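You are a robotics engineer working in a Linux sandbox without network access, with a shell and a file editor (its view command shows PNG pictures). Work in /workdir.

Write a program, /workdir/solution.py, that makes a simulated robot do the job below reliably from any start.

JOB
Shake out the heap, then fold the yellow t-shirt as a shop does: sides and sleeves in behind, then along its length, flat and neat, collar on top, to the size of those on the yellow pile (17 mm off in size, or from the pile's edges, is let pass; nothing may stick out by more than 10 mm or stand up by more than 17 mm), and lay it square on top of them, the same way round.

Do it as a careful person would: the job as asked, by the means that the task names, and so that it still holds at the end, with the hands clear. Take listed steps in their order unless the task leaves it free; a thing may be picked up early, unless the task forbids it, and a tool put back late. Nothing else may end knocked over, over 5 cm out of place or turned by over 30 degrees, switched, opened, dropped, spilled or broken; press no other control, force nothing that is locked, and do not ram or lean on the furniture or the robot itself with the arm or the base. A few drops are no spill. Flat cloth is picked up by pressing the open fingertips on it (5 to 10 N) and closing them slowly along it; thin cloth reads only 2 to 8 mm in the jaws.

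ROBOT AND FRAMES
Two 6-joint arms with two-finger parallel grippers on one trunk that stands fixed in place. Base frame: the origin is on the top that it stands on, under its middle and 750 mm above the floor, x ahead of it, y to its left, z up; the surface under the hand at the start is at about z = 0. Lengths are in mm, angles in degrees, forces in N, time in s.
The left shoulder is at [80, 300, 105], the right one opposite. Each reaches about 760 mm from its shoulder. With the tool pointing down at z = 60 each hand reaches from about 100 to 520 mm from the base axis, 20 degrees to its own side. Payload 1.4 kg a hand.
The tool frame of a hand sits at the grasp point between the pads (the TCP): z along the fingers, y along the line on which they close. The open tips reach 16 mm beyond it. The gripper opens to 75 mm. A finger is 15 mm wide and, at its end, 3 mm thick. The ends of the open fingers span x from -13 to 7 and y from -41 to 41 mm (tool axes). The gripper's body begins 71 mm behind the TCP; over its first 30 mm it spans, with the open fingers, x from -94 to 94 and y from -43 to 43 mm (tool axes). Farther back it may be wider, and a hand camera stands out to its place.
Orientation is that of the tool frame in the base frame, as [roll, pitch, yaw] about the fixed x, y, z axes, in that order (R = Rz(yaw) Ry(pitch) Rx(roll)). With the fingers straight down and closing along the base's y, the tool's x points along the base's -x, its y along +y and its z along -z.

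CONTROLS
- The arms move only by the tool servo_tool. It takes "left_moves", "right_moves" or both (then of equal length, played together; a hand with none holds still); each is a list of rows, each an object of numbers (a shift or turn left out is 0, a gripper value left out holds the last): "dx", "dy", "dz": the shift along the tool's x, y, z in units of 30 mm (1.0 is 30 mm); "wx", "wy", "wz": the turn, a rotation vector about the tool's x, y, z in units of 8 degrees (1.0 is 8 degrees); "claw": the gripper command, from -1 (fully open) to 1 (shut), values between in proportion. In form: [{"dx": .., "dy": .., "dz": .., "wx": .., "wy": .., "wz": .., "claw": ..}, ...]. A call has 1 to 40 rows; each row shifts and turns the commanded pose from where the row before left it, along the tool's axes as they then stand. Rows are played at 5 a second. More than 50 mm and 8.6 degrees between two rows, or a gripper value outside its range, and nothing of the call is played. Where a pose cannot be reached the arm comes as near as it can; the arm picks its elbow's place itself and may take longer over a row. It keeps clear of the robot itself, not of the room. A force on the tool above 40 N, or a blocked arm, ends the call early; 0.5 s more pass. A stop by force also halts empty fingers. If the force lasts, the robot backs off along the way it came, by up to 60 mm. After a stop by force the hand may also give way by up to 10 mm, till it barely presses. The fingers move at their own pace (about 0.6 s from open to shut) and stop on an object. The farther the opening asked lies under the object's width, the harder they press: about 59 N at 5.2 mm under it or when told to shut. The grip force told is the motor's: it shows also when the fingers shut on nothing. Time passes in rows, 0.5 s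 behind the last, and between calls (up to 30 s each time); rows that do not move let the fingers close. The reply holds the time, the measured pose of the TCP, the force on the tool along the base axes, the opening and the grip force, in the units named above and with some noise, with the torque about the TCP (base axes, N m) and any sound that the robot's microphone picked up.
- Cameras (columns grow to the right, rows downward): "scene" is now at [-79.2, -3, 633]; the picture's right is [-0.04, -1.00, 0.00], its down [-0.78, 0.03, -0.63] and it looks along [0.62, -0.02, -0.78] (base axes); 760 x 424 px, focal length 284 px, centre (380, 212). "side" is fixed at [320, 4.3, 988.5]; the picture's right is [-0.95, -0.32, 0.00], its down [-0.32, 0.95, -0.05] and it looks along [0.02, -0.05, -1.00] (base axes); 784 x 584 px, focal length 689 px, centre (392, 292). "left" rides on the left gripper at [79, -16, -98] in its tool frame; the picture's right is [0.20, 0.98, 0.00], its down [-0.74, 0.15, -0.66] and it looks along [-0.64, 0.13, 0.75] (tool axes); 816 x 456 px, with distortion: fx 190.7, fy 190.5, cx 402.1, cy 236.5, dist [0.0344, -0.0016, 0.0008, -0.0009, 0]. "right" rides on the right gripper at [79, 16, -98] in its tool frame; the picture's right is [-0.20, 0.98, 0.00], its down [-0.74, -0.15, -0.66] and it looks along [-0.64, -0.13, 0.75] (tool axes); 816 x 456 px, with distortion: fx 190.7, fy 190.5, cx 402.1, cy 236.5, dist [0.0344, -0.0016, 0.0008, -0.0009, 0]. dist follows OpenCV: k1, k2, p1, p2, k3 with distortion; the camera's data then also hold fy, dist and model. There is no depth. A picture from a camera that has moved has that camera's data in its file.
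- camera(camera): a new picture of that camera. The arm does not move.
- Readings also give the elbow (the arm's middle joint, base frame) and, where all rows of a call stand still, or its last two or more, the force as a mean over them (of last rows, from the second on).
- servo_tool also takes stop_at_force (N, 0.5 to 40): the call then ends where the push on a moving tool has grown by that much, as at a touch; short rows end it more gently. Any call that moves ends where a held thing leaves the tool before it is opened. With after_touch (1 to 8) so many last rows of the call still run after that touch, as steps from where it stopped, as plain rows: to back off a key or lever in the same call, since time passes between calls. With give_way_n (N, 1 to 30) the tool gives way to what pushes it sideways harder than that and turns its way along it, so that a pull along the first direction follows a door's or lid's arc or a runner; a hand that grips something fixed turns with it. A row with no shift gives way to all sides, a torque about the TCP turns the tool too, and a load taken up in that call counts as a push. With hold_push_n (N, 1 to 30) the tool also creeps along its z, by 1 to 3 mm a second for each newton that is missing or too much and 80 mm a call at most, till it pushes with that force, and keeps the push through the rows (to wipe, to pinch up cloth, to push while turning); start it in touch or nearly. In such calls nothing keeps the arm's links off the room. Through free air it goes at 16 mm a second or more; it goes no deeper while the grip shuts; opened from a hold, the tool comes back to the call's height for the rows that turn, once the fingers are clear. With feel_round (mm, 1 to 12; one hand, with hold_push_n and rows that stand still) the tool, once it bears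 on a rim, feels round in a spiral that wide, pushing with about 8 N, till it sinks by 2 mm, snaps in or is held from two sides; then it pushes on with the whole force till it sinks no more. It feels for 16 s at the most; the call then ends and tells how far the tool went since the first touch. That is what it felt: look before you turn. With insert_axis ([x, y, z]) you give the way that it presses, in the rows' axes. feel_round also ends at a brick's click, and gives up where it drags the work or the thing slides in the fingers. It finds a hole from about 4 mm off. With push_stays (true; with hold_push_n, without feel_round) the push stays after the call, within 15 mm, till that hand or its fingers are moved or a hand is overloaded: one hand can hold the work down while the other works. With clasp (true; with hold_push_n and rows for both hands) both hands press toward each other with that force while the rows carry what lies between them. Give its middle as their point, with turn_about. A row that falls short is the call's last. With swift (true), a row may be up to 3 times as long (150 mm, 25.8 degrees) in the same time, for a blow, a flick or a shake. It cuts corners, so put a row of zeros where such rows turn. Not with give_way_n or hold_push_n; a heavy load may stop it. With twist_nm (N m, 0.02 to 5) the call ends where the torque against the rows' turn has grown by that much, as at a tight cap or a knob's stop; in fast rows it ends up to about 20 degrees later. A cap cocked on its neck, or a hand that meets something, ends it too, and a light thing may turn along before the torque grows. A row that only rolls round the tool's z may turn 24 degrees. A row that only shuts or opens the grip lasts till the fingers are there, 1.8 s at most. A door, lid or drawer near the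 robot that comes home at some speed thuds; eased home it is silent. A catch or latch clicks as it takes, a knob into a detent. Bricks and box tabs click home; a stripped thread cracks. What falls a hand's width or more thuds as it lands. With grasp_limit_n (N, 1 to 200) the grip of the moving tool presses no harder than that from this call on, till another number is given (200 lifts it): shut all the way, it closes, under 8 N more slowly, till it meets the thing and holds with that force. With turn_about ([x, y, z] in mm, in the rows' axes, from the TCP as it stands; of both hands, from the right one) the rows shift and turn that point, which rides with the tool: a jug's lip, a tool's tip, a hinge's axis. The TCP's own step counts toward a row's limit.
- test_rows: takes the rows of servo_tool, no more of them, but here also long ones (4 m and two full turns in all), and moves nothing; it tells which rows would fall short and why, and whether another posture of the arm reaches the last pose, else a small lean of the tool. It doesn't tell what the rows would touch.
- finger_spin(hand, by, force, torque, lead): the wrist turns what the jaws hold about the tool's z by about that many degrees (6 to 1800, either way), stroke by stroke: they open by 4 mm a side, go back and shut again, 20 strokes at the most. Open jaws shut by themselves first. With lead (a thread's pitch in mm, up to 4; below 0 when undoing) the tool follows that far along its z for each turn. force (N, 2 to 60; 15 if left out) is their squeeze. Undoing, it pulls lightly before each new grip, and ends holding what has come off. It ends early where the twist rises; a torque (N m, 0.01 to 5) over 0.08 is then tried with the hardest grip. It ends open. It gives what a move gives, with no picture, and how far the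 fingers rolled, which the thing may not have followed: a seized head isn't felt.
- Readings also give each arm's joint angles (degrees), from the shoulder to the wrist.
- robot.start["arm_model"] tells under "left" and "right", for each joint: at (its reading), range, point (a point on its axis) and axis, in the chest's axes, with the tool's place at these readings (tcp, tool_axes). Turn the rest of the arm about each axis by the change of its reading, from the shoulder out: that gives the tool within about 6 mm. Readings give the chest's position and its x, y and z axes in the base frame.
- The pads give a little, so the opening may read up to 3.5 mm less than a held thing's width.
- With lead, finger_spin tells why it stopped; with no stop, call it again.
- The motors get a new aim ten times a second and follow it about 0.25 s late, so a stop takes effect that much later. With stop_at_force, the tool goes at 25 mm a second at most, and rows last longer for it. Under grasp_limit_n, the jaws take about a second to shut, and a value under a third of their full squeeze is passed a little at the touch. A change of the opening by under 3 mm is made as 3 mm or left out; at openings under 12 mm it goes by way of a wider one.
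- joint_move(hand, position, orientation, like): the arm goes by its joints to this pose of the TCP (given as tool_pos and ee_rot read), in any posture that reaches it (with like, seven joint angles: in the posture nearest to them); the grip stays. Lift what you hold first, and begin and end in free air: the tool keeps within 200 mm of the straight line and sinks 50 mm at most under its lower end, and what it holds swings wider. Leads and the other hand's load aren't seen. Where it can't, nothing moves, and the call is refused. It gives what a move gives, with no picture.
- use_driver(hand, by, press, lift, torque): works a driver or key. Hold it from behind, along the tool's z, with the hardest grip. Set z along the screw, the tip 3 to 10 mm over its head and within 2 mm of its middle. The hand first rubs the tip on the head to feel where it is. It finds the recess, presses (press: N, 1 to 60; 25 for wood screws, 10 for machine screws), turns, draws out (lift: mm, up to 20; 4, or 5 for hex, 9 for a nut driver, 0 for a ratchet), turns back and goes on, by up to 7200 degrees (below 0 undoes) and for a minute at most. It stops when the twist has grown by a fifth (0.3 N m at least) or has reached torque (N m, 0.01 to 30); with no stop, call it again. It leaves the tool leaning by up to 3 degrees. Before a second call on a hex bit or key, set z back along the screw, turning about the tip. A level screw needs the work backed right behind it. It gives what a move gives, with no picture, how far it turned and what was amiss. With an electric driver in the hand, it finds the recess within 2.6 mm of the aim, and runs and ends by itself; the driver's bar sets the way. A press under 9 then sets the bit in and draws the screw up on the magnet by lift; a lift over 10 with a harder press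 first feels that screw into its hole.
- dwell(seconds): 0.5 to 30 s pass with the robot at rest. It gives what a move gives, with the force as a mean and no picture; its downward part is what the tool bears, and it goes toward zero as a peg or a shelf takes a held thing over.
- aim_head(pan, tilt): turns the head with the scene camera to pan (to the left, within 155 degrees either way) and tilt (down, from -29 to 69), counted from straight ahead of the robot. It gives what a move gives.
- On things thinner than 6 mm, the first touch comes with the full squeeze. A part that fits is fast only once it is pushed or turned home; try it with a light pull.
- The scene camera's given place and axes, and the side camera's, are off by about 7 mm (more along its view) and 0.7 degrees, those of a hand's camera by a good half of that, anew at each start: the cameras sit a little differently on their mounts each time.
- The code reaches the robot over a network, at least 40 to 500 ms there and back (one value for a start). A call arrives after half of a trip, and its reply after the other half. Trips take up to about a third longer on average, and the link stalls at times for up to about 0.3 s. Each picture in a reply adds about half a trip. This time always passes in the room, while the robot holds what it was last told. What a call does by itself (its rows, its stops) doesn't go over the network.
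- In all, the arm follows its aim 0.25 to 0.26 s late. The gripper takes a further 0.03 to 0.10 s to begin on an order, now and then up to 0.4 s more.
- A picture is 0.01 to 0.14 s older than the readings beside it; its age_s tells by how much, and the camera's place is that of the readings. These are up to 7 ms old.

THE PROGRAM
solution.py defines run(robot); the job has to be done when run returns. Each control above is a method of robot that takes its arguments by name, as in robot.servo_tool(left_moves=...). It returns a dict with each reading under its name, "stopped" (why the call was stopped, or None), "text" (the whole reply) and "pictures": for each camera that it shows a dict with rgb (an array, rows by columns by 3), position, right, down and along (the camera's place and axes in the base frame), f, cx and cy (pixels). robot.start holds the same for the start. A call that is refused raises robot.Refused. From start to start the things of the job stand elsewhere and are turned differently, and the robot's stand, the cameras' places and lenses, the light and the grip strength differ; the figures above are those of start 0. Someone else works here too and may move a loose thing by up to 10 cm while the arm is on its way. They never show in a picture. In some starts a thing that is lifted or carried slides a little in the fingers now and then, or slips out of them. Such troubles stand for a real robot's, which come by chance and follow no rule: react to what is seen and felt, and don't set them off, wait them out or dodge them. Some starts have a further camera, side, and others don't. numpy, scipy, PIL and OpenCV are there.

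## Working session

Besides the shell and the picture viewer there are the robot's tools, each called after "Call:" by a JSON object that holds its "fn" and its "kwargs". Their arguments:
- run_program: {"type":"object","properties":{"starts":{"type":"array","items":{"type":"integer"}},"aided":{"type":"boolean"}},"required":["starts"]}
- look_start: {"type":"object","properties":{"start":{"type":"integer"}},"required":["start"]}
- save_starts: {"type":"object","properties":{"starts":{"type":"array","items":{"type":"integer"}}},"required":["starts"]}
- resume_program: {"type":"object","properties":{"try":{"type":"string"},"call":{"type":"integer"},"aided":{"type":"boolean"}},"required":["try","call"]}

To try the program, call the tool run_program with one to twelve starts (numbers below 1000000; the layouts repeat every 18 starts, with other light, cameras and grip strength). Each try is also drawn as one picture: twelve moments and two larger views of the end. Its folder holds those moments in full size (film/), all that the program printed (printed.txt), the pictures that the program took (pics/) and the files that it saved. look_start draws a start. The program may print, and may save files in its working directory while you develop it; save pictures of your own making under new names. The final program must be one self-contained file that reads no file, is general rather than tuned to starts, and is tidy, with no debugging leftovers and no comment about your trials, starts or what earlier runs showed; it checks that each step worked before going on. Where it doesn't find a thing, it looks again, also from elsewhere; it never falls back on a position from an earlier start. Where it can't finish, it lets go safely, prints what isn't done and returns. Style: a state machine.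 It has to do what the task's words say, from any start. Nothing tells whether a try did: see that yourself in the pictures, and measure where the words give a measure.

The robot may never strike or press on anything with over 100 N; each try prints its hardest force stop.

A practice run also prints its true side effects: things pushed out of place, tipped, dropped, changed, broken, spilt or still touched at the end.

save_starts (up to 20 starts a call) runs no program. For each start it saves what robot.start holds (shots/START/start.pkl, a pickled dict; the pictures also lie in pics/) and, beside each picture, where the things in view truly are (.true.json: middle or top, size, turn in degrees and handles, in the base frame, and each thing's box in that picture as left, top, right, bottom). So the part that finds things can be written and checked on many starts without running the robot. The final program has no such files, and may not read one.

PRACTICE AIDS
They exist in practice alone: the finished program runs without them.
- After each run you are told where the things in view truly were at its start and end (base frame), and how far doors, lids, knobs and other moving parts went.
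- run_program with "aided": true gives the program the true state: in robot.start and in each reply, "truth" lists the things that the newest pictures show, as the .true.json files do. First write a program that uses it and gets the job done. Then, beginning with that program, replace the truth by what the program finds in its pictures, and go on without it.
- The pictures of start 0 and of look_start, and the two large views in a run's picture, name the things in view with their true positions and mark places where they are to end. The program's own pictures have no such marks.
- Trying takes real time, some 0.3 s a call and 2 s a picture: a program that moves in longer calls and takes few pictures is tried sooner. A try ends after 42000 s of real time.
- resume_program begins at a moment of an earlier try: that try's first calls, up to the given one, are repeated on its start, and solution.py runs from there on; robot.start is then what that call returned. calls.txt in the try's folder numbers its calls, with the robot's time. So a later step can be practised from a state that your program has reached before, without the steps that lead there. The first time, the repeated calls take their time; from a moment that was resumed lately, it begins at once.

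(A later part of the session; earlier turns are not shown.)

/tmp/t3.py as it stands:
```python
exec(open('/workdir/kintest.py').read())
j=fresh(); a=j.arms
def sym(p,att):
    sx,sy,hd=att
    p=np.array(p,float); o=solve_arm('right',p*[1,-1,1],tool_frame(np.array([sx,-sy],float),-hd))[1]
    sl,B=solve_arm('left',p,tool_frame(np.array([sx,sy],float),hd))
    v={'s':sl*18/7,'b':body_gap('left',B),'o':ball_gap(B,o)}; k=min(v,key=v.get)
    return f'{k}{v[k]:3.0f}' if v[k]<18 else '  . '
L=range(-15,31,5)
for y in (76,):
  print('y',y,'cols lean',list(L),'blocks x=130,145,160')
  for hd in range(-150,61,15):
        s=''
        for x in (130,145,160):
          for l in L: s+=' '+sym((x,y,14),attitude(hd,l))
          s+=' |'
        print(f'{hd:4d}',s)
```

```bash
cd /workdir && cat src/d_skills.py
```

```text
# ------------------------------------------------------------------ skills

TOUCH, RIM_LEAN = 21.0, 16.0
CAMERA = np.array([79.0, -16.0, -98.0])


class Spot:
    """A place to pinch, as the head's camera sees it, with the hand's attitude and opening."""

    def __init__(self, xy, att, gap):
        self.xy, self.att, self.gap = np.asarray(xy, float), att, gap


def facing(frame, hand, twist, forward, inward=0.0):
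    """A hand's attitude in a frame: turned toward the other hand, its fingertips swung forward and inward."""
    return np.append(turn2(frame.heading) @ [forward, -SIDE[hand] * inward], frame.heading - SIDE[hand] * twist)


class Skills:
    """Looking, pinching, shaking, laying down and sliding the tray."""

    def __init__(self, robot):
        self.robot, self.arms = robot, Arms(robot)
        self.head = None
        self.work = Frame((0, 0))
        self.edges = []
        self.pile = self.pile_size = self.home = None
        self.offset = {hand: np.zeros(2) for hand in HANDS}

    # Looking

    def picture(self, camera):
        return View(self.robot.camera(camera=camera)["pictures"][camera])

    def look(self, pan, tilt):
        if self.head != (round(pan), tilt):
            self.head = (round(pan), tilt)
            self.arms.reading = self.robot.aim_head(pan=self.head[0], tilt=tilt)
        return self.picture("scene")

    def look_at_shirt(self, tilt=57, aside=0):
        view = self.look(bearing(self.work.place([400, 0])) + aside, tilt)
        corners = self.pile.box(*self.pile_size / 2 + 12)
        view.ignore(np.concatenate([raised(corners, 0.0), raised(corners, PILE_TOP)]))
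        return view

    def look_at_hanging(self, hands):
        middle = np.mean([self.arms.tcp(hand) for hand in hands], 0)
        return hanging(self.look_at_shirt(45), Frame(middle, self.work.heading), (-240.0, 240.0), middle[2])

    def room_on_table(self, xy):
        return min(offset - np.max(np.asarray(xy) @ normal) for normal, offset in self.edges)

    def behind_fingers(self, hand, view, points):
        frame, tcp = self.arms.frame(hand), self.arms.tcp(hand)
        eye, rays = (view.position - tcp) @ frame, (points - view.position) @ frame
        crossing = eye + rays * ((7.0 - eye[0]) / np.minimum(rays[..., 0], -1e-3))[..., None]
        out, back = abs(crossing[..., 1]) - self.arms.opening(hand) / 2, TIP - crossing[..., 2]
        return (back > -7) & (out < 9 + 0.8 * back) & ((out > -7 - 0.1 * back) | (back > 50))

    def match(self, hand, scene, xy, heights):
        """Matches the cloth round a place in the hand's picture to the head's, and keeps the offset between them."""
        view, step, reach = self.picture(hand), 1.5, 22
        wide = raster(*[(-(40 + reach) * step, (40.5 + reach) * step)] * 2, step)
        near, shifts = wide[reach:-reach, reach:-reach], wide[40:-40, 40:-40]
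        weight, seen, expected = np.exp(-(near ** 2).sum(-1) / (2 * 33.0 ** 2)), 1.0, 1.0
        for z in heights:
            points = raised(xy + self.offset[hand] + near, z)
            weight *= view.covers(points) & ~self.behind_fingers(hand, view, points)
            seen = np.minimum(seen, 2 * view.sample(view.cloth, points) - 1)
            expected = np.minimum(expected, 2 * scene.sample(scene.cloth, raised(xy + wide, z)) - 1)
        seen = seen * weight / max(weight.sum(), 1.0)
        score = cv2.matchTemplate(expected.astype(np.float32), seen.astype(np.float32), cv2.TM_CCORR)
        best = np.unravel_index(np.argmax(score - 0.05 * (shifts ** 2).sum(-1) / 20.0 ** 2), score.shape)
        if score[best] < 0.6 or abs(shifts[best]).max() > (reach - 1) * step:
            raise Trouble("the cloth is no longer where it was seen")
        self.offset[hand] = self.offset[hand] - shifts[best]

    # Handling cloth

    def rest(self, hands=HANDS, high=False):
        x, z = (270.0, 400.0) if high else (330.0, 230.0)
        return Leg({hand: self.arms.goal(hand, np.array([x, SIDE[hand] * 320, z])) for hand in hands}, free=True)

    def shifted(self, hands, by, gap=None):
        return {hand: Goal(by=by, gap=gap) for hand in hands}

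    def abreast(self, u, half, z, v=0.0, turn=0.0, rise=0.0):
        """A leg for both hands to the two sides of a place, turned about it or with the left one raised."""
        frame = self.work.moved(u, v, turn)
        return Leg({hand: self.arms.goal(hand, frame.point(0, SIDE[hand] * half, z + SIDE[hand] * rise)) for hand in HANDS})

    def along_hem(self, u, half, z, lean, twist=90.0, **pace):
        """A leg for hands that hold the hem flat between their pads."""
        return Leg({hand: Goal(self.work.point(u, SIDE[hand] * half, z), facing(self.work, hand, twist, lean))
                    for hand in HANDS}, **pace)

    def over(self, spots, z, gap=None, **pace):
        return Leg({hand: Goal(at(spot.xy + self.offset[hand], z), spot.att, spot.gap if gap is None else gap, True)
                    for hand, spot in spots.items()}, **pace)

    def sight(self, spots, scene, hover, heights):
        """Brings the hands over their spots and has their cameras check them."""
        self.arms.move([Leg({hand: Goal(at(spot.xy + self.offset[hand], hover + 45), spot.att, spot.gap)
                             for hand, spot in spots.items()}, free=True), self.over(spots, hover)])
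        for hand, spot in spots.items():
            self.match(hand, scene, spot.xy, heights)

    def pinch(self, spots, scene, hover=48.0, heights=(4.0,)):
        """Presses the open fingertips down, undoes the slide that the soft arm makes in doing so, and shuts them."""
        arms = self.arms
        self.sight(spots, scene, hover, heights)
        give = {hand: np.linalg.norm(spot.xy - shoulder(hand)[:2]) / 20 - 2 for hand, spot in spots.items()}
        arms.move([self.over(spots, hover - 14, pace=22),
                   Leg({hand: Goal(at(spot.xy + self.offset[hand], TOUCH - give[hand]), firm=True)
                        for hand, spot in spots.items()}, pace=8)])
        arms.move([Leg({hand: Goal(by=(arms.pos[hand] - arms.tcp(hand)) * [1, 1, -1] - give[hand] * UP, firm=True)
                        for hand in spots}, pace=8),
                   Leg({hand: Goal(gap=0.0, firm=True) for hand in spots}, rows=2)])
        self.check_grip(spots)

    def take(self, find_spots, **options):
        """Looks, pinches the spots that find_spots gives for the picture, and tries anew if that fails."""
        self.offset = {hand: np.clip(offset, -18, 18) for hand, offset in self.offset.items()}
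        for tries_left in (2, 1, 0):
            scene = self.look_at_shirt()
            spots = find_spots(scene)
            try:
                self.pinch(spots, scene, **options)
                return spots
            except Trouble as trouble:
                log('=   retry', trouble)
                self.offset.update({hand: np.zeros(2) for hand in spots})
                self.arms.move(self.release(spots) + [self.rest(spots)])
                if not tries_left:
                    raise

    def spots(self, frame, wishes, gap, play=45.0):
        """The spots for hands that are to pinch at (u, v, heading) of a frame."""
        places = {hand: frame.place(wish[:2]) for hand, wish in wishes.items()}
        atts = self.arms.stance({hand: (places[hand] + self.offset[hand], frame.heading + wish[2])
                                 for hand, wish in wishes.items()}, play)
        return {hand: Spot(places[hand], atts[hand], gap) for hand in wishes}

    def tip_spot(self, hand, shape, way):
        """The spot at which the fingers straddle the tip of the cloth that points farthest in a direction."""
        tip = shape.tip(way)
        inward = shape.inward(tip)
        straight = bearing(radial(hand, self.work.place(tip))) - self.work.heading
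        heading = straight + np.clip(wrap(2 * (bearing(inward) - straight)) / 2, -45, 45)
        return self.spots(self.work, {hand: (*(tip + 18 * inward), heading)}, 42.0)

    def arcs(self, ends, bow):
        """The legs that turn pinched edges over, each on a bow from where it lies to its end, a place and attitude."""
        def on_bow(hand, angle):
            start, (end, att), share = at(self.arms.pos[hand], TIP), ends[hand], (1 - np.cos(angle)) / 2
            height = bow * np.linalg.norm(end[:2] - start[:2]) / 2
            return Goal(start + (end - start) * share + height * np.sin(angle) * UP,
                        self.arms.att[hand] + (att - self.arms.att[hand]) * share)

        return [Leg({hand: on_bow(hand, angle) for hand in ends}, pace=34) for angle in np.radians([25, 55, 90, 125, 155, 180])]

    def check_grip(self, hands):
        if min(self.arms.opening(hand) for hand in hands) < 0.7:
            raise Trouble("the fingers hold nothing")

    def release(self, hands, gap=30.0, rise=65.0, away=(0.0, 0.0)):
        return [Leg({hand: Goal(gap=gap) for hand in hands}), Leg({hand: Goal(by=at(away, rise)) for hand in hands})]

    def smooth_off(self, heading):
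        """The legs that let go of an edge which stands in the jaws, and stroke it over in a direction."""
        way = direction(heading)
        return [Leg(self.shifted(HANDS, at(9 * way, 0.0), 22.0), rows=2), Leg(self.shifted(HANDS, at(22 * way, 14.0)), pace=18),
                Leg(self.shifted(HANDS, 55 * UP))]

    def shake(self, hands, stroke=100.0, times=2):
        arms = self.arms
        tops = {hand: arms.pos[hand].copy() for hand in hands}
        arms.play({hand: [arms.row_to(hand, tops[hand] - drop * UP, arms.att[hand], 0.0)
                          for drop in (stroke, 0.0) * times] for hand in hands}, swift=True)
        self.check_grip(hands)

    def tauten(self, limit, step=20.0):
        """Parts the hands till the cloth between them pulls; returns half of its span."""
        def half(place):
            return (self.work.local(place("left"))[1] - self.work.local(place("right"))[1]) / 2

        def part(by):
            way = at(direction(self.work.heading + 90), 0.0)
            self.arms.move([Leg({hand: Goal(self.arms.pos[hand] + SIDE[hand] * by * way) for hand in HANDS})])

        while half(self.arms.pos.get) - half(self.arms.tcp) < 7 and half(self.arms.pos.get) < limit:
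            part(step)
        strain = half(self.arms.pos.get) - half(self.arms.tcp)
        if strain > 13:
            part(7 - strain)
        self.check_grip(HANDS)
        return half(self.arms.tcp)

    def holding_hands(self):
        return [hand for hand in HANDS if self.arms.gap[hand] == 0 and self.arms.opening(hand) > 0.7]

    def let_go(self):
        """Lowers what is held to the middle of the table, opens the hands and withdraws them."""
        arms = self.arms
        aloft = [hand for hand in self.holding_hands() if arms.pos[hand][2] > 110]
        idle = [hand for hand in HANDS if hand not in aloft]

        def lowered():
            shift = self.work.place([340, 0]) - np.mean([arms.pos[hand][:2] for hand in aloft], 0)
            return [Leg({hand: arms.goal(hand, at(arms.pos[hand][:2] + shift, 140)) for hand in aloft})]

        steps = [lambda: self.release(idle)] * bool(idle) + [lambda hand=hand: [self.rest([hand])] for hand in idle]
        steps += [lowered, lambda: self.release(aloft, 45)[:1], lambda: [self.rest(aloft)]] * bool(aloft)
        for legs in steps:
            try:
                arms.move(legs(), grasp_limit_n=200)
            except (Trouble, self.robot.Refused):
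                continue

    # The tray

    def find_pile(self):
        """Finds the bare pile: where it was last, or else anywhere on the table."""
        self.arms.move([self.rest(high=True)])
        pans = [] if self.pile is None else [bearing(self.pile.origin + [80, 0])]
        for pan in pans + [-35, 0, 35, -70, 70]:
            view = self.look(pan, 54)
            guess = pile_guess(view)
            if guess is not None and view.covers(raised(guess.box(150, 125), RIM_TOP)).all():
                found = Folded(view, guess, (PILE_TOP - 6, RIM_TOP))
                self.pile = found.frame
                return view, found
        raise Trouble("the yellow pile is not seen")

    def camera_goal(self, hand, eye, att):
        """The goal that puts a hand's camera at a place."""
        return Goal(eye - tool_frame(att[:2], att[2]) @ (CAMERA * [1, SIDE[hand], 1]), att, OPEN_GAP)

    def inspect(self):
        """Looks at the pile from straight above with the right hand, and along its top with the left."""
        above = self.camera_goal("right", at(self.pile.origin, 300), facing(self.pile, "right", 90, 30, -14))
        self.arms.move([Leg({"right": above})])
        from_above = self.picture("right")
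        way = radial("left", self.pile.origin)
        level = self.camera_goal("left", at(self.pile.origin - 260 * way, 86), attitude(bearing(way), 70))
        self.arms.move([self.rest(["right"], high=True), Leg({"left": Goal(level.pos + 90 * UP, level.att, OPEN_GAP)}), Leg({"left": level})])
        from_level = self.picture("left")
        self.arms.move([Leg(self.shifted(["left"], 90 * UP)), self.rest(["left"], high=True)])
        return from_above, from_level

    def rim_goal(self, pile, z, out=0.0, gap=None):
        place = pile.point(0, -self.pile_size[1] / 2 - TRAY_MARGIN - out, z)
        att = self.arms.leaned_clear("right", at(place, max(z, 70)), facing(pile, "right", 0, 0, RIM_LEAN), direction(pile.heading))
        return {"right": Goal(place, att, gap, z < 70)}

    def slide_tray(self, target):
        """Takes the tray by the middle of its right rim and slides it till the pile is at the target."""
        arms, pile = self.arms, Frame(self.pile.origin + self.offset["right"], self.pile.heading)
        arms.move([Leg(self.rim_goal(pile, 150, 10, 22.0)), Leg(self.rim_goal(pile, 66, 6))])
        view = self.picture("right")
        rim = pile.moved(0, -self.pile_size[1] / 2 - TRAY_MARGIN)
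        grid = raster((-90.0, 0.0), (-45.0, 45.0), 1.0)
        tray = pieces(view.shows(view.dark, raised(rim.place(grid), RIM_TOP)), 300)
        across = np.percentile(Shape(tray[0], grid).border(1, -1, -90, 0)[:, 1], 70) if tray else -np.inf
        if across < -40:
            raise Trouble("the tray's rim is not where it was seen")
        pile = pile.moved(0, across + 2)
        target = Frame(target.origin + pile.origin - self.pile.origin, target.heading)
        for aside in (0.0, -6.0, 6.0):
            arms.move([Leg(self.rim_goal(pile, 50, 6 + aside)), Leg(self.rim_goal(pile, 25, 6 + aside), pace=9)])
            if arms.tcp("right")[2] < 33:
                pile, target = pile.moved(0, -aside), target.moved(0, -aside)
                break
            arms.move([Leg(self.shifted(["right"], 28 * UP))])
        else:
            raise Trouble("the fingers do not get down round the tray's rim")
        arms.move([Leg(self.rim_goal(pile, 25, 0, 0.0), rows=2)], grasp_limit_n=25)
        self.check_grip(["right"])
        self.home = self.home or self.pile
        arms.move([Leg(self.rim_goal(target, 26), pace=18)])
        arms.move([Leg(self.rim_goal(target, 26, 2, 16.0)), Leg(self.rim_goal(target, 60, 10), pace=20),
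                   Leg(self.rim_goal(target, 150, 20))], grasp_limit_n=200)
        self.pile = Frame(target.origin - pile.origin + self.pile.origin, target.heading)
```

```bash
cd /workdir && cat src/e_job.py
```

```text
# ------------------------------------------------------------------ the job

PARKED, BESIDE = (310.0, -395.0), (372.0, -215.0)
HEM_GRIP = 70.0
MOST_REGRIPS, TIME_LIMIT = 14, 1500.0


class Spoilt(Trouble):
    """The shirt does not lie as a state needs it; it has to be shaken out anew."""


class Job(Skills):
    """The state machine. A state looks, checks what it finds, acts, and returns the next state."""

    def __init__(self, robot):
        super().__init__(robot)
        self.holder, self.holds_end, self.turned, self.regrips = "left", False, False, 0
        self.half_span, self.drape = 0.0, None
        self.hem = self.shirt = None
        self.sides_open = []
        self.far_offset = dict(self.offset)

    def survey(self):
        self.edges = table_edges([self.look(pan, 52) for pan in (45, 0, -45)])
        self.arms.walls = [edge for edge in self.edges if abs(wrap(bearing(edge[0]) - 150)) < 90]
        return self.park_tray

    def park_tray(self):
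        """Slides the tray out of the room that the spread shirt needs."""
        found = self.find_pile()[1]
        self.pile_size = np.array([found.length + 4, found.width])
        if self.work.local(self.pile.box(*self.pile_size / 2 + TRAY_MARGIN))[:, 1].max() < -228:
            return self.grab_heap
        self.slide_tray(self.work.moved(*PARKED))
        return self.park_tray

    # Shaking out

    def find_heap(self):
        for aside in (15, -25, 55):
            try:
                return lying(self.look_at_shirt(54, aside), Frame((0, 0)), (80, 640), (-480, 640), (55.0,), 4.0).core()
            except Trouble:
                continue
        raise Trouble("the heap is not seen")

    def grab_heap(self):
        arms = self.arms
        arms.move([self.rest(high=True)])
        place = self.find_heap()
        hand = "left" if place[1] > -130 else "right"
        arms.move([Leg({hand: arms.goal(hand, at(place, 230.0))}), Leg({hand: Goal(gap=OPEN_GAP)})])
        place = place + lying(self.picture(hand), Frame(place), (-190, 190), (-190, 190), (55.0,), 4.0).core()
        for z in (76.0, 40.0, 4.0):
            arms.move([Leg({hand: Goal(gap=OPEN_GAP)}), Leg({hand: arms.goal(hand, at(place, z + 70))}),
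                       Leg({hand: arms.goal(hand, at(place, z))}, pace=30), Leg({hand: Goal(gap=0.0)}, rows=2)])
            if arms.opening(hand) > 0.7:
                self.holder, self.holds_end, self.regrips = hand, False, 0
                return self.hang
        raise Trouble("the fingers got no hold of the heap")

    def dangling(self, hands, u, v, z):
        """A leg for the holder, at v on its own side, and for the other hand next to it."""
        places = {hand: (v, z) if hand == self.holder else (v - 130, max(z - 35, 50)) for hand in hands}
        return Leg({hand: self.arms.goal(hand, self.work.point(u, SIDE[self.holder] * v, z))
                    for hand, (v, z) in places.items()})

    def take_lowest(self, hands, keep):
        """Trails the lowest tip of the hanging shirt on the table, and has the hand that is not the holder take it."""
        side, taker = SIDE[self.holder], OTHER[self.holder]
        length = np.clip(self.arms.tcp(self.holder)[2] - self.look_at_hanging(hands).extent(1)[0], 200, 525)
        keep = keep and length > (390 if len(hands) == 1 else 225)
        start = np.array([250.0, -80.0 if len(hands) == 1 else -10.0])
        legs = [self.dangling(hands, *start + share * ([425, 210] - start), max(length + z, 60))
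                for share, z in ((0.0, 25), (0.62, -65), (1.0, -200))]
        letting_go = [hand for hand in hands if hand == taker or not keep]
        if not keep:
            legs.append(self.dangling(hands, 410, 200, 70))
        if letting_go:
            legs += self.release(letting_go, 45) + [self.rest(letting_go)]
        self.arms.move(legs)
        self.take(lambda scene: self.tip_spot(taker, lying(scene, self.work, (120, 480), (-220, 220)), (-1, -0.7 * side)))
        self.holder, self.holds_end = taker, True
        return self.stretch if keep else self.hang

    def hang(self):
        """Hangs the shirt from one hand and shakes it. What hangs lowest is a corner of the hem or a cuff."""
        hands, other = [self.holder], OTHER[self.holder]
        self.count_regrip()
        self.arms.move([Leg(self.shifted(hands, 60 * UP)),
                        Leg({**self.dangling(hands, 330, 40, 220).goals, **self.rest([other]).goals}),
                        self.dangling(hands, 330, 20, 550)])
        self.shake(hands)
        return self.take_lowest(hands, self.holds_end)

    def stretch(self):
        """Pulls the shirt taut between the hands and shakes it."""
        lift = Leg({hand: Goal(by=np.array([0, SIDE[hand] * 25 * (self.arms.pos[OTHER[hand]][2] > 40), 70]))
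                    for hand in HANDS if self.arms.pos[hand][2] < 40})
        self.arms.move([lift, self.abreast(380, 130, 240), self.abreast(400, 130, 490)])
        self.half_span = self.tauten(255)
        self.shake(HANDS)
        self.drape = self.look_at_hanging(HANDS)
        return self.choose_regrip

    def count_regrip(self):
        self.regrips += 1
        if self.regrips > MOST_REGRIPS:
            raise Spoilt("the shirt does not come open")

    def choose_regrip(self):
        """Where a whole edge hangs below, both hands take its corners; else one hand takes the lowest tip."""
        drape = self.drape
        self.count_regrip()
        self.turned = False
        if drape.depth > 190 + 3.5 * abs(drape.tilt) and 225 < drape.breadth < 335 and drape.overhang < 45:
            return self.lay_lower_edge
        apex = drape.tip((0, -1), 10.0)[0]
        if drape.depth < 300 and abs(apex) > 40:
            self.holder = "right" if apex > 0 else "left"
        return self.trade

    def trade(self):
        """The holder keeps its grip, and the other hand gives up its own for the lowest tip."""
        self.arms.move([self.dangling(HANDS, 350, 65, 520)])
        return self.take_lowest(HANDS, True)

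    def lay_lower_edge(self):
        """Levels the lower edge of the hanging shirt, and lays it on the table toward the robot."""
        half, rise = (self.half_span - 14) * direction(-np.clip(self.drape.tilt, -30, 30))
        self.arms.move([self.abreast(255, half, 460, rise=rise), Leg({}, rows=3)])
        drape = self.look_at_hanging(HANDS)
        v, z = turn2(drape.tilt) @ [drape.middle, -drape.depth]
        v, depth = np.clip(-v, -50, 50), np.clip(-z, 200, 430)
        self.arms.move([self.abreast(u, half, depth + z, v, rise=rise) for u, z in ((262, 42), (365, -20), (435, -115))]
                       + [self.abreast(400, min(half, 165), 50, v)] + self.release(HANDS, 40, 80) + [self.rest()])
        self.hem = self.work.moved(295, 0)
        return self.take_hem

    def turn_over(self):
        """Sets the hem down turned by a right angle, so that each hand can take the other's corner."""
        way_down = ((380, 30, 450, -45), (370, 90, 380, -80), (350, 110, 190, -90), (305, -20, 40, -102))
        self.arms.move([self.abreast(u, self.half_span, z, v, turn) for u, v, z, turn in way_down]
                       + self.release(HANDS, 40, 80) + [self.rest()])
        self.hem, self.turned = self.work.moved(303, -30, 78), True
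        return self.take_hem

    def hem_corners(self, scene):
        """The spots on the near edge of the cloth, just inside its corners, at which the fingers close across it."""
        shape = lying(scene, self.hem, (-130, 130), (-250, 250))
        left, right = (shape.tip((-1.7, side)) for side in (1, -1))
        turn = bearing(left - right) - 90
        if np.linalg.norm(left - right) < 200 or abs(turn) > 40:
            raise Spoilt("the hem does not lie open")
        frame = self.hem.moved(*(left + right) / 2, turn)
        shape = lying(scene, frame, (-90, 90), (-260, 260))
        wishes = {}
        for hand in HANDS:
            side = SIDE[hand]
            v = shape.edge(1, side, 10, 36)[0]
            u = shape.edge(0, -1, *sorted([v - 30 * side, v - 6 * side]))[0]
            wishes[hand] = (u + 5, v - 13 * side, -90 * side)
        self.half_span = (wishes["left"][1] - wishes["right"][1]) / 2
        return self.spots(frame, wishes, 34.0)

    def take_hem(self):
        """Shakes the shirt by the corners of its near edge, and tells whether that is the hem, with the print to the robot."""
        self.take(self.hem_corners)
        log('=   hem half', I(self.half_span))
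        if not 118 < self.half_span < 165:
            return self.stretch
        half = self.half_span = max(self.half_span + 4, 140)
        self.arms.move([Leg(self.shifted(HANDS, 70 * UP)), self.along_hem(380, half - 8, 240, 45),
                        self.along_hem(420, half, 490, 82)])
        self.shake(HANDS)
        self.drape = self.look_at_hanging(HANDS)
        if min(self.drape.depths()) > 335:
            print_depth = self.drape.print_depth()
            if print_depth is None and not self.turned:
                return self.turn_over
            if print_depth is not None and print_depth > 180:
                return self.spread
        return self.choose_regrip

    def spread(self):
        """Draws the shirt out over the table's edge, so that it lies face down with its hem toward the robot."""
        half = self.half_span
        self.arms.move([self.along_hem(590, half, 460, 80), self.along_hem(590, half, 440, 78, rows=3),
                        self.along_hem(240, half, 118, 20, 62), self.along_hem(122, half - 2, 24, 20, 48, pace=30)]
                       + self.release(HANDS, 24, 70) + [self.rest()])
        self.hem = self.work.moved(115, 0)
        return self.check_spread

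    def check_spread(self):
        shirt = Spread(self.look_at_shirt(), self.hem)
        sleeves = [SIDE[hand] * shirt.shape.tip((0, SIDE[hand]))[1] for hand in HANDS]
        if shirt.shape.print_area > 1500:
            raise Spoilt("the shirt lies face up")
        log('=   spread', I([shirt.length, shirt.half, *sleeves, shirt.frame.heading]), I(shirt.frame.origin))
        if shirt.half < 142 or min(sleeves) < shirt.half + 12 or abs(wrap(shirt.frame.heading - self.work.heading)) > 12:
            self.count_regrip()
            return self.take_hem
        self.shirt, self.sides_open = shirt.frame, list(HANDS)
        return self.fold_side

    # Folding

    def fold_side(self):
        """Turns one side in, by its cuff and its corner of the hem together."""
        own = self.sides_open[0]
        side, gap = SIDE[own], 30.0
        outward = side * direction(self.shirt.heading + 90)

        def cuff_and_corner(scene):
            shape = lying(scene, self.shirt, (-40, 500), (-290, 290))
            border = shape.border(1, side, 220, 440)
            outer = border[side * border[:, 1] > (side * border[:, 1]).max() - 32]
            (u, v), corner = outer[len(outer) // 2], shape.edge(1, side, 20, 50)[0]
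            return self.spots(self.shirt, {own: (u, v - 8 * side, 0.0), OTHER[own]: (32.0, corner - 6 * side, 0.0)}, gap, 20.0)

        ends = {}
        for hand, spot in self.take(cuff_and_corner).items():
            u, v = self.shirt.local(spot.xy)
            width = self.pile_size[1] + (-12 if hand == own else -26)
            place = self.shirt.place([u, side * (width + gap / 2) - v]) + self.offset[hand]
            ends[hand] = at(place, 28.0), spot.att + at(18 * outward, 0.0)
        self.far_offset[own] = self.offset[own]
        self.arms.move(self.arcs(ends, 0.92))
        self.check_grip(HANDS)
        self.arms.move(self.release(HANDS, 22, 60, -16 * outward) + [self.rest()])
        self.sides_open.pop(0)
        return self.fold_side if self.sides_open else self.fold_length

    def fold_length(self):
        """Takes the hem, with the sides that are turned in on it, and lays it on the shoulders."""
        strips = []

        def hem(scene):
            strip = Spread(scene, self.shirt, 8.0)
            strips.append(strip)
            if strip.half > self.pile_size[1] / 2 + 15:
                raise Spoilt("the sides are not folded in")
            spots = {}
            for hand in HANDS:
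                v = SIDE[hand] * HEM_GRIP
                u = strip.shape.edge(0, -1, v - 14, v + 10)[0]
                spots[hand] = Spot(strip.frame.place([u + 7, v]), facing(strip.frame, hand, 96, 2, 26), 34.0)
            return spots

        self.take(hem, heights=(4.0, 10.0))
        strip, frame = strips[-1], strips[-1].frame

        def carried(u, z, forward):
            return Leg({hand: Goal(at(frame.place([u, SIDE[hand] * HEM_GRIP]) + self.offset[hand], z),
                                   facing(frame, hand, 96, forward, 27)) for hand in HANDS}, pace=35)

        legs = [carried(22, 60, 6), carried(45, 150, 22), carried(56, 237, 40)]
        self.offset = dict(self.far_offset)
        self.arms.move(legs + [carried(140, 185, 20), carried(230, 125, 5), carried(268, 76, -5)])
        self.check_grip(HANDS)
        scene = self.look_at_shirt()
        fold = lying(scene, frame, (40, 470), (-150, 150), (13.0,)).edge(0, -1, -60, 60)[0]
        neck = lying(scene, frame, (40, 470), (-150, 150)).edge(0, 1, -22, 22)[0]
        if self.room_on_table(frame.place([2 * self.pile_size[0] - 25, 0])) < 0:
            log('    overhang, seen neck', neck)
            neck = max(neck, 2 * self.pile_size[0] - 35)
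        end = np.clip(268 + 2 * (neck - fold - self.pile_size[0] + 28), 300, 385)
        log('    fold neck end', I([fold, neck, end]), 'strip', I([strip.length, strip.half]))
        self.arms.move([carried(end - 14, 70, -3), carried(end, 48, 0)] + self.smooth_off(frame.heading) + [self.rest()])
        self.shirt = frame.moved(neck - 90, 0, 180)
        return self.check_folded

    def check_folded(self):
        bundle = Folded(self.look_at_shirt(), self.shirt, (4.0, 16.0))
        self.shirt = bundle.frame
        return self.fetch_tray

    # Stacking

    def fetch_tray(self):
        """Slides the tray next to the folded shirt, where both hands reach the pile."""
        self.find_pile()
        edge = self.work.local(self.shirt.box(*self.pile_size / 2))[:, 1].min()
        target = self.work.moved(BESIDE[0], min(BESIDE[1], edge - 18 - TRAY_MARGIN - self.pile_size[1] / 2))
        if np.linalg.norm(self.pile.origin - target.origin) < 28 and abs(wrap(self.pile.heading - target.heading)) < 8:
            return self.stack
        self.slide_tray(target)
        return self.fetch_tray

    def stack(self):
        """Lifts the shirt by its fold, sets its collar on the pile's, and lays it over, face up."""
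        arms = self.arms
        scene, pile = self.find_pile()
        self.inspect()
        half, inward = self.pile_size[1] / 2 - 14, 22.0

        def fold_spots(frame, z, forward):
            spots = {}
            for hand in HANDS:
                xy, att = frame.place([0, SIDE[hand] * half]), facing(frame, hand, 90, forward, inward)
                spots[hand] = Spot(xy, arms.leaned_clear(hand, at(xy + self.offset[hand], z), att, radial(hand, xy)), 42.0)
            return spots

        def holding(frame, offsets, u, z, forward, pace):
            return Leg({hand: Goal(at(frame.place([u, SIDE[hand] * (half + 7)]) + offsets[hand], z),
                                   facing(frame, hand, 90, forward, inward)) for hand in HANDS}, pace=pace)

        hover = PILE_TOP + 55
        self.sight(fold_spots(pile.frame.moved(pile.length / 2 - 15, 0), hover, 0), scene, hover, (14.0, PILE_TOP - 6))
        offsets = dict(self.offset)
        arms.move([Leg(self.shifted(HANDS, 70 * UP)), self.rest()])
        lengths = []

        def fold_ends(scene):
            bundle = Folded(scene, self.shirt, (4.0, 16.0))
            self.shirt = bundle.frame
            lengths.append(bundle.length)
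            return fold_spots(bundle.frame.moved(bundle.length / 2 - 8, 0, 180), TIP, 4)

        self.take(fold_ends, hover=62.0, heights=(8.0, 20.0))
        frame, end = self.shirt.moved(0, 0, 180), self.pile_size[0] / 2 - 42
        log('    bundle', lengths, end)
        arms.move([holding(frame, self.offset, -90, 50, 0, 25), holding(frame, self.offset, -20, 170, 15, 35),
                   holding(frame, self.offset, -50, 272, 42, 35), holding(pile.frame, offsets, -128, 270, 46, 30)])
        self.check_grip(HANDS)
        self.side()
        arms.move([holding(pile.frame, offsets, *step) for step in
                   ((-134, 246, 40, 25), (-126, 210, 30, 25), (-30, 160, 20, 30), (end - 36, 113, 12, 30), (end, 82, 10, 15))])
        self.check_grip(HANDS)
        self.peek()
        arms.move(self.smooth_off(pile.frame.heading) + [self.rest(high=True)])
        return self.check_stack

    def check_stack(self):
        self.look(bearing(self.pile.origin + [80, 0]), 54)
        self.inspect()
        return self.return_tray

    def return_tray(self):
        if self.home is not None:
            self.slide_tray(self.home)
        self.arms.move([self.rest(high=True)])
        return None

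    # Running

    def recover(self, state, trouble, failures):
        print(f"{state.__name__}: {trouble}")
        in_the_air = state in (self.hang, self.stretch, self.trade, self.lay_lower_edge, self.turn_over, self.take_hem,
                               self.spread)
        holding = self.holding_hands()
        if in_the_air and len(holding) == 1 and not isinstance(trouble, Spoilt):
            self.holder = holding[0]
            return self.hang
        self.let_go()
        if isinstance(trouble, Spoilt) or in_the_air or failures % 3 == 0:
            return self.park_tray
        return state

    def run(self):
        state, failures = self.survey, {}
        while state is not None and self.arms.reading["t"] < TIME_LIMIT:
            try:
                state = self.step(state)
            except (Trouble, self.robot.Refused) as trouble:
                failures[state] = failures.get(state, 0) + 1
                state = self.recover(state, trouble, failures[state])

    def step(self, state):
        return state()
```

```bash
cd /workdir && cat devx.py && cat stages.py && cat ov.py && cat t3.py && cat dry2.py
```

```text
import time, os, builtins, glob, pickle, traceback
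for _f in sorted(glob.glob('/workdir/src/[a-z]_*.py')): exec(compile(open(_f).read(),_f,'exec'))
np.set_printoptions(precision=1, suppress=True, linewidth=200)
def log(*a):
    with open('log.txt','a') as f: builtins.print(*a,file=f)
def variant(): return int(os.getcwd().split('start')[-1].split('_')[0])
def I(v): return np.round(v).astype(int).tolist()
class Spy:
    """logs every call of the robot"""
    def __init__(s,robot): s._r=robot; s.start=robot.start; s.Refused=robot.Refused; s.t0=time.time(); s.truth=robot.start.get('truth'); s.tag=''; s.arms=None; s.n=0; s.cpu=0; s.t=0
    def thing(s,name):
        for t in s.truth or []:
            if t['name']==name: return t
    def shirt(s): return s.thing('yellow t-shirt')
    def __getattr__(s,name):
        f=getattr(s._r,name)
        def g(**k):
            cpu=time.process_time()-s.cpu; r=f(**k); s.n+=1; s.cpu=time.process_time(); s.t=r.get('t',s.t)
            if r.get('truth'): s.truth=r['truth']
            o=f" #{s.n} [{time.time()-s.t0:.0f}s t={r.get('t','')}] {'' if name=='servo_tool' else name} {k.get('camera','')}{s.tag} {r['stopped'] or ''}"; s.tag=''
            if name=='servo_tool':
                for h in HANDS:
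                    if h+'_moves' in k:
                        p=np.array(r[h+'_tool_pos']); o+=f" | {h[0]}{len(k[h+'_moves'])} {I(p)}"+(f" e{I(p-s.arms.pos[h])} a{I(s.arms.att[h])}" if s.arms else '')+f" F{I(r[h+'_wrist_force'])} g{r[h+'_finger_gap']}/{r[h+'_grip_force']:.0f}"
                ex=[l for l in r['text'].split('\n') if not l.startswith(('stops so far','t:','left_','right_','chest','head pan','left joints allow','right joints allow'))]
                if ex: o+="\n   >> "+" / ".join(ex)[:400]
            t=s.shirt()
            if t and name=='camera' and k['camera'] in ('scene','side'): o+=f" {I(t['own_corners'])} n{I(t['neck'])} open {t['lies_open']} top {t['top_z']}"
            log(o.replace(', ',',')); return r
        return g
def slot(n):
    """a distinct number for each of the runs started together"""
    for i in range(n):
        try:
            os.close(os.open(f'/workdir/slots/{i}',os.O_CREAT|os.O_EXCL)); return i
        except FileExistsError: pass
    return 0

class Stop(Exception): pass
SIDE_AFTER=('check_spread','fold_length','check_folded','check_stack')
class Dev(Job):
    """the job with logging; stops before a named state or after so many troubles"""
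    stop_at=None; max_troubles=3; limit=330; unfold_limit=1e9
    def __init__(s,robot):
        r=Spy(robot); super().__init__(r); r.arms=s.arms; s.r=r; s.troubles=0
    def step(s,state):
        n=state.__name__; log(f'= {n} t={s.r.t} #{s.r.n}')
        if n in SIDE_AFTER: s.side()
        if n==s.stop_at or s.r.t>s.limit or (s.r.t>s.unfold_limit and n in ('hang','trade','grab_heap')): raise Stop()
        return state()
    def side(s):
        try: s.r.camera(camera='side')
        except s.r.Refused: pass
    def peek(s,hands=False):
        s.side(); s.r.camera(camera='scene')
        if hands: s.r.camera(camera='left'); s.r.camera(camera='right')
    def recover(s,state,trouble,k):
        log('= TROUBLE',type(trouble).__name__,trouble,'| line',[f.name for f in traceback.extract_tb(trouble.__traceback__)][3:]); s.troubles+=1
        if s.troubles>=s.max_troubles: raise Stop()
        return super().recover(state,trouble,k)
    def look_at_hanging(s,hands):
        sh=super().look_at_hanging(hands); log(f'=   hang area {sh.area/1000:.0f}k print {sh.print_area:.0f} at {I(sh.marks.mean(0)) if len(sh.marks) else None} depths {I(sh.depths())} half {s.half_span:.0f} tilt/dep/w/over/mid {I([sh.tilt,sh.depth,sh.breadth,sh.overhang,sh.middle])}'); return sh
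    def match(s,hand,scene,xy,z):
        super().match(hand,scene,xy,z); log(f'    match {hand} {I(xy)} offset {I(s.offset[hand])}')
    def go(s,first=None):
        if first: s.survey=getattr(s,first)
        try: s.run()
        except Stop: log('= STOP')
        except Exception: log('= CRASH',traceback.format_exc())
        log(f'= END t={s.r.t} real {time.time()-s.r.t0:.0f}')
def resumed(robot,pile=(337,-446,6)):
    j=Dev(robot); j.pile=Frame(pile[:2],pile[2]); j.pile_size=np.array([224,186.])
    j.edges=[(direction(a),o) for a,o in ((0,555),(90,425),(180,200),(-90,900))]; j.arms.walls=j.edges[1:3]
    return j
def guarded(f):
    def g(robot):
        try: f(robot)
        except Exception: log('= CRASH',traceback.format_exc())
    return g
def resumed_from(robot,run):
    """a Dev whose table edges and pile come from the pictures of an earlier run"""
    import sys; sys.path.insert(0,'/workdir')
    from vis import load
    j=Dev(robot); fs=sorted(glob.glob(f'/workdir/runs/{run}/pics/*_scene.png')); fs=[f for f in fs if '000_' not in f]
    j.edges=table_edges([View(load(f)) for f in fs[:3]]); j.arms.walls=[e for e in j.edges if abs(wrap(bearing(e[0])-150))<90]
    n=sum(l.startswith('= park_tray') for l in open(f'/workdir/runs/{run}/log.txt'))
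    for k,f in enumerate(fs[3:3+min(n,2)]):
        v=View(load(f)); g=pile_guess(v); found=Folded(v,g,(PILE_TOP-6,RIM_TOP)); j.pile=found.frame; j.pile_size=np.array([found.length+4,found.width])
        if k==0 and n>1: j.home=j.pile
    log('edges',[(round(bearing(e[0])),e[1]) for e in j.edges],'pile',I(j.pile.origin),round(j.pile.heading),j.pile_size)
    return j
"""stages.py RUN [starts]: top views of the stages of folding for each start -> v/a.png"""
import sys,os
from pics import *
run=sys.argv[1]; starts=[int(x) for x in sys.argv[2].split(',')] if len(sys.argv)>2 and sys.argv[2] else None
want=sys.argv[3].split(',') if len(sys.argv)>3 else ['check_spread','fold_length','check_folded','check_stack']
ims=[];lab=[]
for d in dirs(run):
    n=int(d.split('start')[-1].split('_')[0])
    if starts and n not in starts: continue
    L=listing(d); row=[]
    for st in want:
        vs=sorted({e[1] for e in L if e[0]==st})
        if not vs: row.append(None); continue
        es=[e for e in L if e[1]==vs[-1]]
        if st=='check_stack':
            e=[e for e in es if e[2]=='right'] 
            if not e: row.append(None); continue
            p=load(e[0][3]); c=p['position']; row.append((top(p,(int(c[0])-170,int(c[0])+170),(int(c[1])-170,int(c[1])+170),60,1.0),f'{n} {st}'))
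        else:
            e=[e for e in es if e[2]=='side'] or [e for e in es if e[2]=='scene']
            if not e: row.append(None); continue
            row.append((top(load(e[0][3]),(80,600),(-260,260),8,1.4),f'{n} {st}'))
    if row[0] is None: continue
    for r in row:
        ims.append(np.zeros((370,370,3),np.uint8) if r is None else np.clip(r[0]*1.25,0,255).astype(np.uint8)); lab.append('' if r is None else r[1])
cols=len(want) if len(ims)<=len(want)*4 else 2*len(want)
if os.path.exists('v/a.png'): os.remove('v/a.png')
montage(ims,cols,min(380,1600//cols),'v/a.png',lab)
import sys,glob,re
for d in sorted(glob.glob(f'runs/{sys.argv[1]}_start*'),key=lambda d:int(d.split('start')[-1])):
    n=d.split('start')[-1]
    if len(sys.argv)>2 and n not in sys.argv[2].split(','): continue
    o=['']
    for l in open(d+'/log.txt'):
        if not l.startswith('='): continue
        l=l[1:].strip()
        if l.startswith('hang area'):
            m=re.search(r'print (\d+).*half (\d+) tilt/dep/w/over/mid (.*)',l); t=eval(m[3])
            if o[-1].startswith(('hang','trade')): o[-1]+="(L%d)"%max(eval(re.search(r"depths (.*?])",l)[1]))
            else: o[-1]+=f'(h{m[2]} t{t[0]} d{t[1]} w{t[2]} o{t[3]}'+(' P' if int(m[1])>2000 else '')+')'
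        elif l.startswith('TROUBLE'): o.append('!!'+l.split(' ',2)[2].split('|')[0].strip()[:28]+'!!')
        elif l.startswith('retry'): o.append('r:'+l.split()[2][:7])
        elif re.match(r'\w+ t=',l):
            s=l.split()[0]
            if s in ('choose_regrip','survey'): continue
            o.append(s+('@'+l.split('t=')[1].split('.')[0] if s in('grab_heap','spread','fold_side','take_hem','END','stack') else ''))
        else: o.append(l[:200])
    print(n,' '.join(o)); print()
exec(open('/workdir/dry2.py').read().split("if __name__")[0])
def worst(j,spots):
    a=j.arms; W=0
    give={h:np.linalg.norm(s.xy-shoulder(h)[:2])/20-2 for h,s in spots.items()}
    B={}
    for h,s in spots.items():
        fr=tool_frame(s.att[:2],s.att[2]); B[h]=solve_arm(h,at(s.xy,10),fr)[1]
    for h,s in spots.items():
        fr=tool_frame(s.att[:2],s.att[2]); W=max(W,*[float(a.strain(h,at(s.xy,z),fr,B[OTHER[h]] if z<20 else None)) for z in (TOUCH-give[h]-4,48.)])
    return W
j=job()
print('hem pinch: rows x, cols v')
for fw,inw,tw in ((2,26,96),(10,26,96),(2,22,90),(12,24,85)):
  print(fw,inw,tw)
  for x in (105,115,125,135,145):
    print(x,[ [round(worst(j,{h:Spot(Frame((x,v),hd).place([0,SIDE[h]*70]),facing(Frame((x,v),hd),h,tw,fw,inw),34.) for h in HANDS}),1) for v in (-25,0,25)] for hd in (0,6)])
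print('side')
for x in (125,135,145,155,165):
    print(x,[round(worst(j,j.spots(Frame((0,0)),{'left':(x+290,v+70,0),'right':(x,v,0)},30.,20.)),1) for v in (130,150,170,185)])
def gaps(j,legs):
    tr,ends,w=plan(j.arms,legs); B={h:solve_arm(h,t[:,:3],tool_frame(t[:,3:5],t[:,5])) for h,t in tr.items()}
    print('worst',round(w,2),'gap',I(ball_gap(B['left'][1],B['right'][1])[::3]),'slack',I(np.minimum(B['left'][0],B['right'][0])[::3]))
j=job(); j.arms.gap=dict(left=0.,right=0.); j.arms.move([j.along_hem(420,143,490,82)]); j.half_span=143
for way in (((380,20,450,-45),(365,60,380,-80),(345,50,220,-92),(305,-55,40,-102)),((380,20,450,-45),(365,60,380,-80),(345,35,220,-90),(315,-50,40,-98))):
    gaps(j,[j.abreast(u,143,z,v,t) for u,v,z,t in way])
h=143
gaps(j,[j.along_hem(330,h,450,80),j.along_hem(450,h,330,70),j.along_hem(575,h,215,55),j.along_hem(590,h,460,80),j.along_hem(590,h,440,78,rows=3),j.along_hem(255,h,118,20,62),j.along_hem(138,h-2,24,20,48,pace=30)])
import sys,os; sys.path.insert(0,'/workdir')
from fake import Fake
os.makedirs('/tmp/f_start0',exist_ok=True); os.chdir('/tmp/f_start0'); open('log.txt','w')
exec(open('/workdir/devx.py').read())
plan=Arms.plan; notes=[]
def plan2(s,legs,start=None):
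    out=plan(s,legs,start)
    if out[2]>0.45:
        o=f'STRAIN {out[2]:.2f}'
        for h,t in out[0].items():
            fr=tool_frame(t[:,3:5],t[:,5]); sl,B=solve_arm(h,t[:,:3],fr); st=s.strain(h,t[:,:3],fr); k=st.argmax()
            if st[k]>0.4: o+=f' [{h} {k}/{len(t)} {I(t[k,:6])} slack {sl[k]:.0f} body {body_gap(h,B)[k]:.0f}]'
        notes.append(o)
    return out
Arms.plan=plan2
class D:
    def __init__(s,**k): s.__dict__.update(k)
    def tip(s,*a): return s.t
    def extent(s,a): return s.t[1],0
def job():
    r=Fake((396,297,113),(398,-297,119),40); j=Job(r); j.pile=Frame((310,-395)); j.pile_size=np.array([224,186.])
    j.edges=[(direction(a),o) for a,o in ((0,555),(90,425),(180,200),(-90,900))]; j.arms.walls=j.edges[1:3]
    j.match=lambda *a:None; j.look_at_shirt=lambda *a:None; j.arms.move([j.rest()]); return j
def show(name,j,f):
    t=j.arms.reading['t']
    try: f()
    except Trouble as e: notes.append('TROUBLE '+str(e))
    print(name,f"{j.arms.reading['t']-t:.1f}s",*notes); notes.clear()
def tip_take(j,dx=0,dy=0):
    def take(f):
        h=OTHER[j.holder]; side=SIDE[j.holder]
        j.pinch(j.spots(j.work,{h:(282+dx,side*(14+dy),side*51)},42.),None)
    return take
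if __name__=='__main__':
  for L in (200,260,320,420,520):
    for v in (0,):
        j=job(); j.holder='left'; j.holds_end=True; j.arms.move([Leg({'left':Goal(np.array([300,50,30.]),attitude(-40),0.)},free=True)])
        j.look_at_hanging=lambda h:D(t=(v,550-L)); j.take=tip_take(j,20,30); show(f'hang {L} {v}',j,j.hang)
        if L>220:
            j.tauten=lambda *a:j.arms.move([j.abreast(400,230,490)]) or 230; show('  stretch',j,j.stretch); show('  trade',j,j.trade); show('  stretch',j,j.stretch)
  for half,tilt,dep in ((240,0,215),(225,4,260),(150,0,420),(165,30,390),(165,-30,330),(220,0,340),(220,20,400),(190,-24,300)):
    j=job(); j.arms.move([j.abreast(400,half,490)]); j.half_span=half; j.drape=D(tilt=tilt); j.look_at_hanging=lambda h:D(tilt=0,middle=-2*tilt,depth=dep)
    show(f'lay {half} {tilt} {dep}',j,j.lay_lower_edge)
  j=job(); j.arms.gap=dict(left=0.,right=0.); j.arms.move([j.along_hem(420,146,490,82)]); j.half_span=146; show('turn',j,j.turn_over)
  for fr in (Frame((303,-30),78),Frame((285,-30),90),Frame((303,-30),65),Frame((285,0),0),Frame((285,30),20),Frame((115,0),0)):
    j=job(); sp=j.spots(fr,{h:(0,SIDE[h]*142,-90*SIDE[h]) for h in HANDS},34.)
    j.take=lambda f:j.pinch(sp,None); j.half_span=142; j.look_at_hanging=lambda h:D(depths=lambda:[0])
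    show(f'take {I(fr.origin)} {fr.heading} {[I(s.att) for s in sp.values()]}',j,j.take_hem)
    j.holder='left'; j.look_at_hanging=lambda h:D(t=(0,100)); j.take=tip_take(j); show('  trade',j,j.trade)
```

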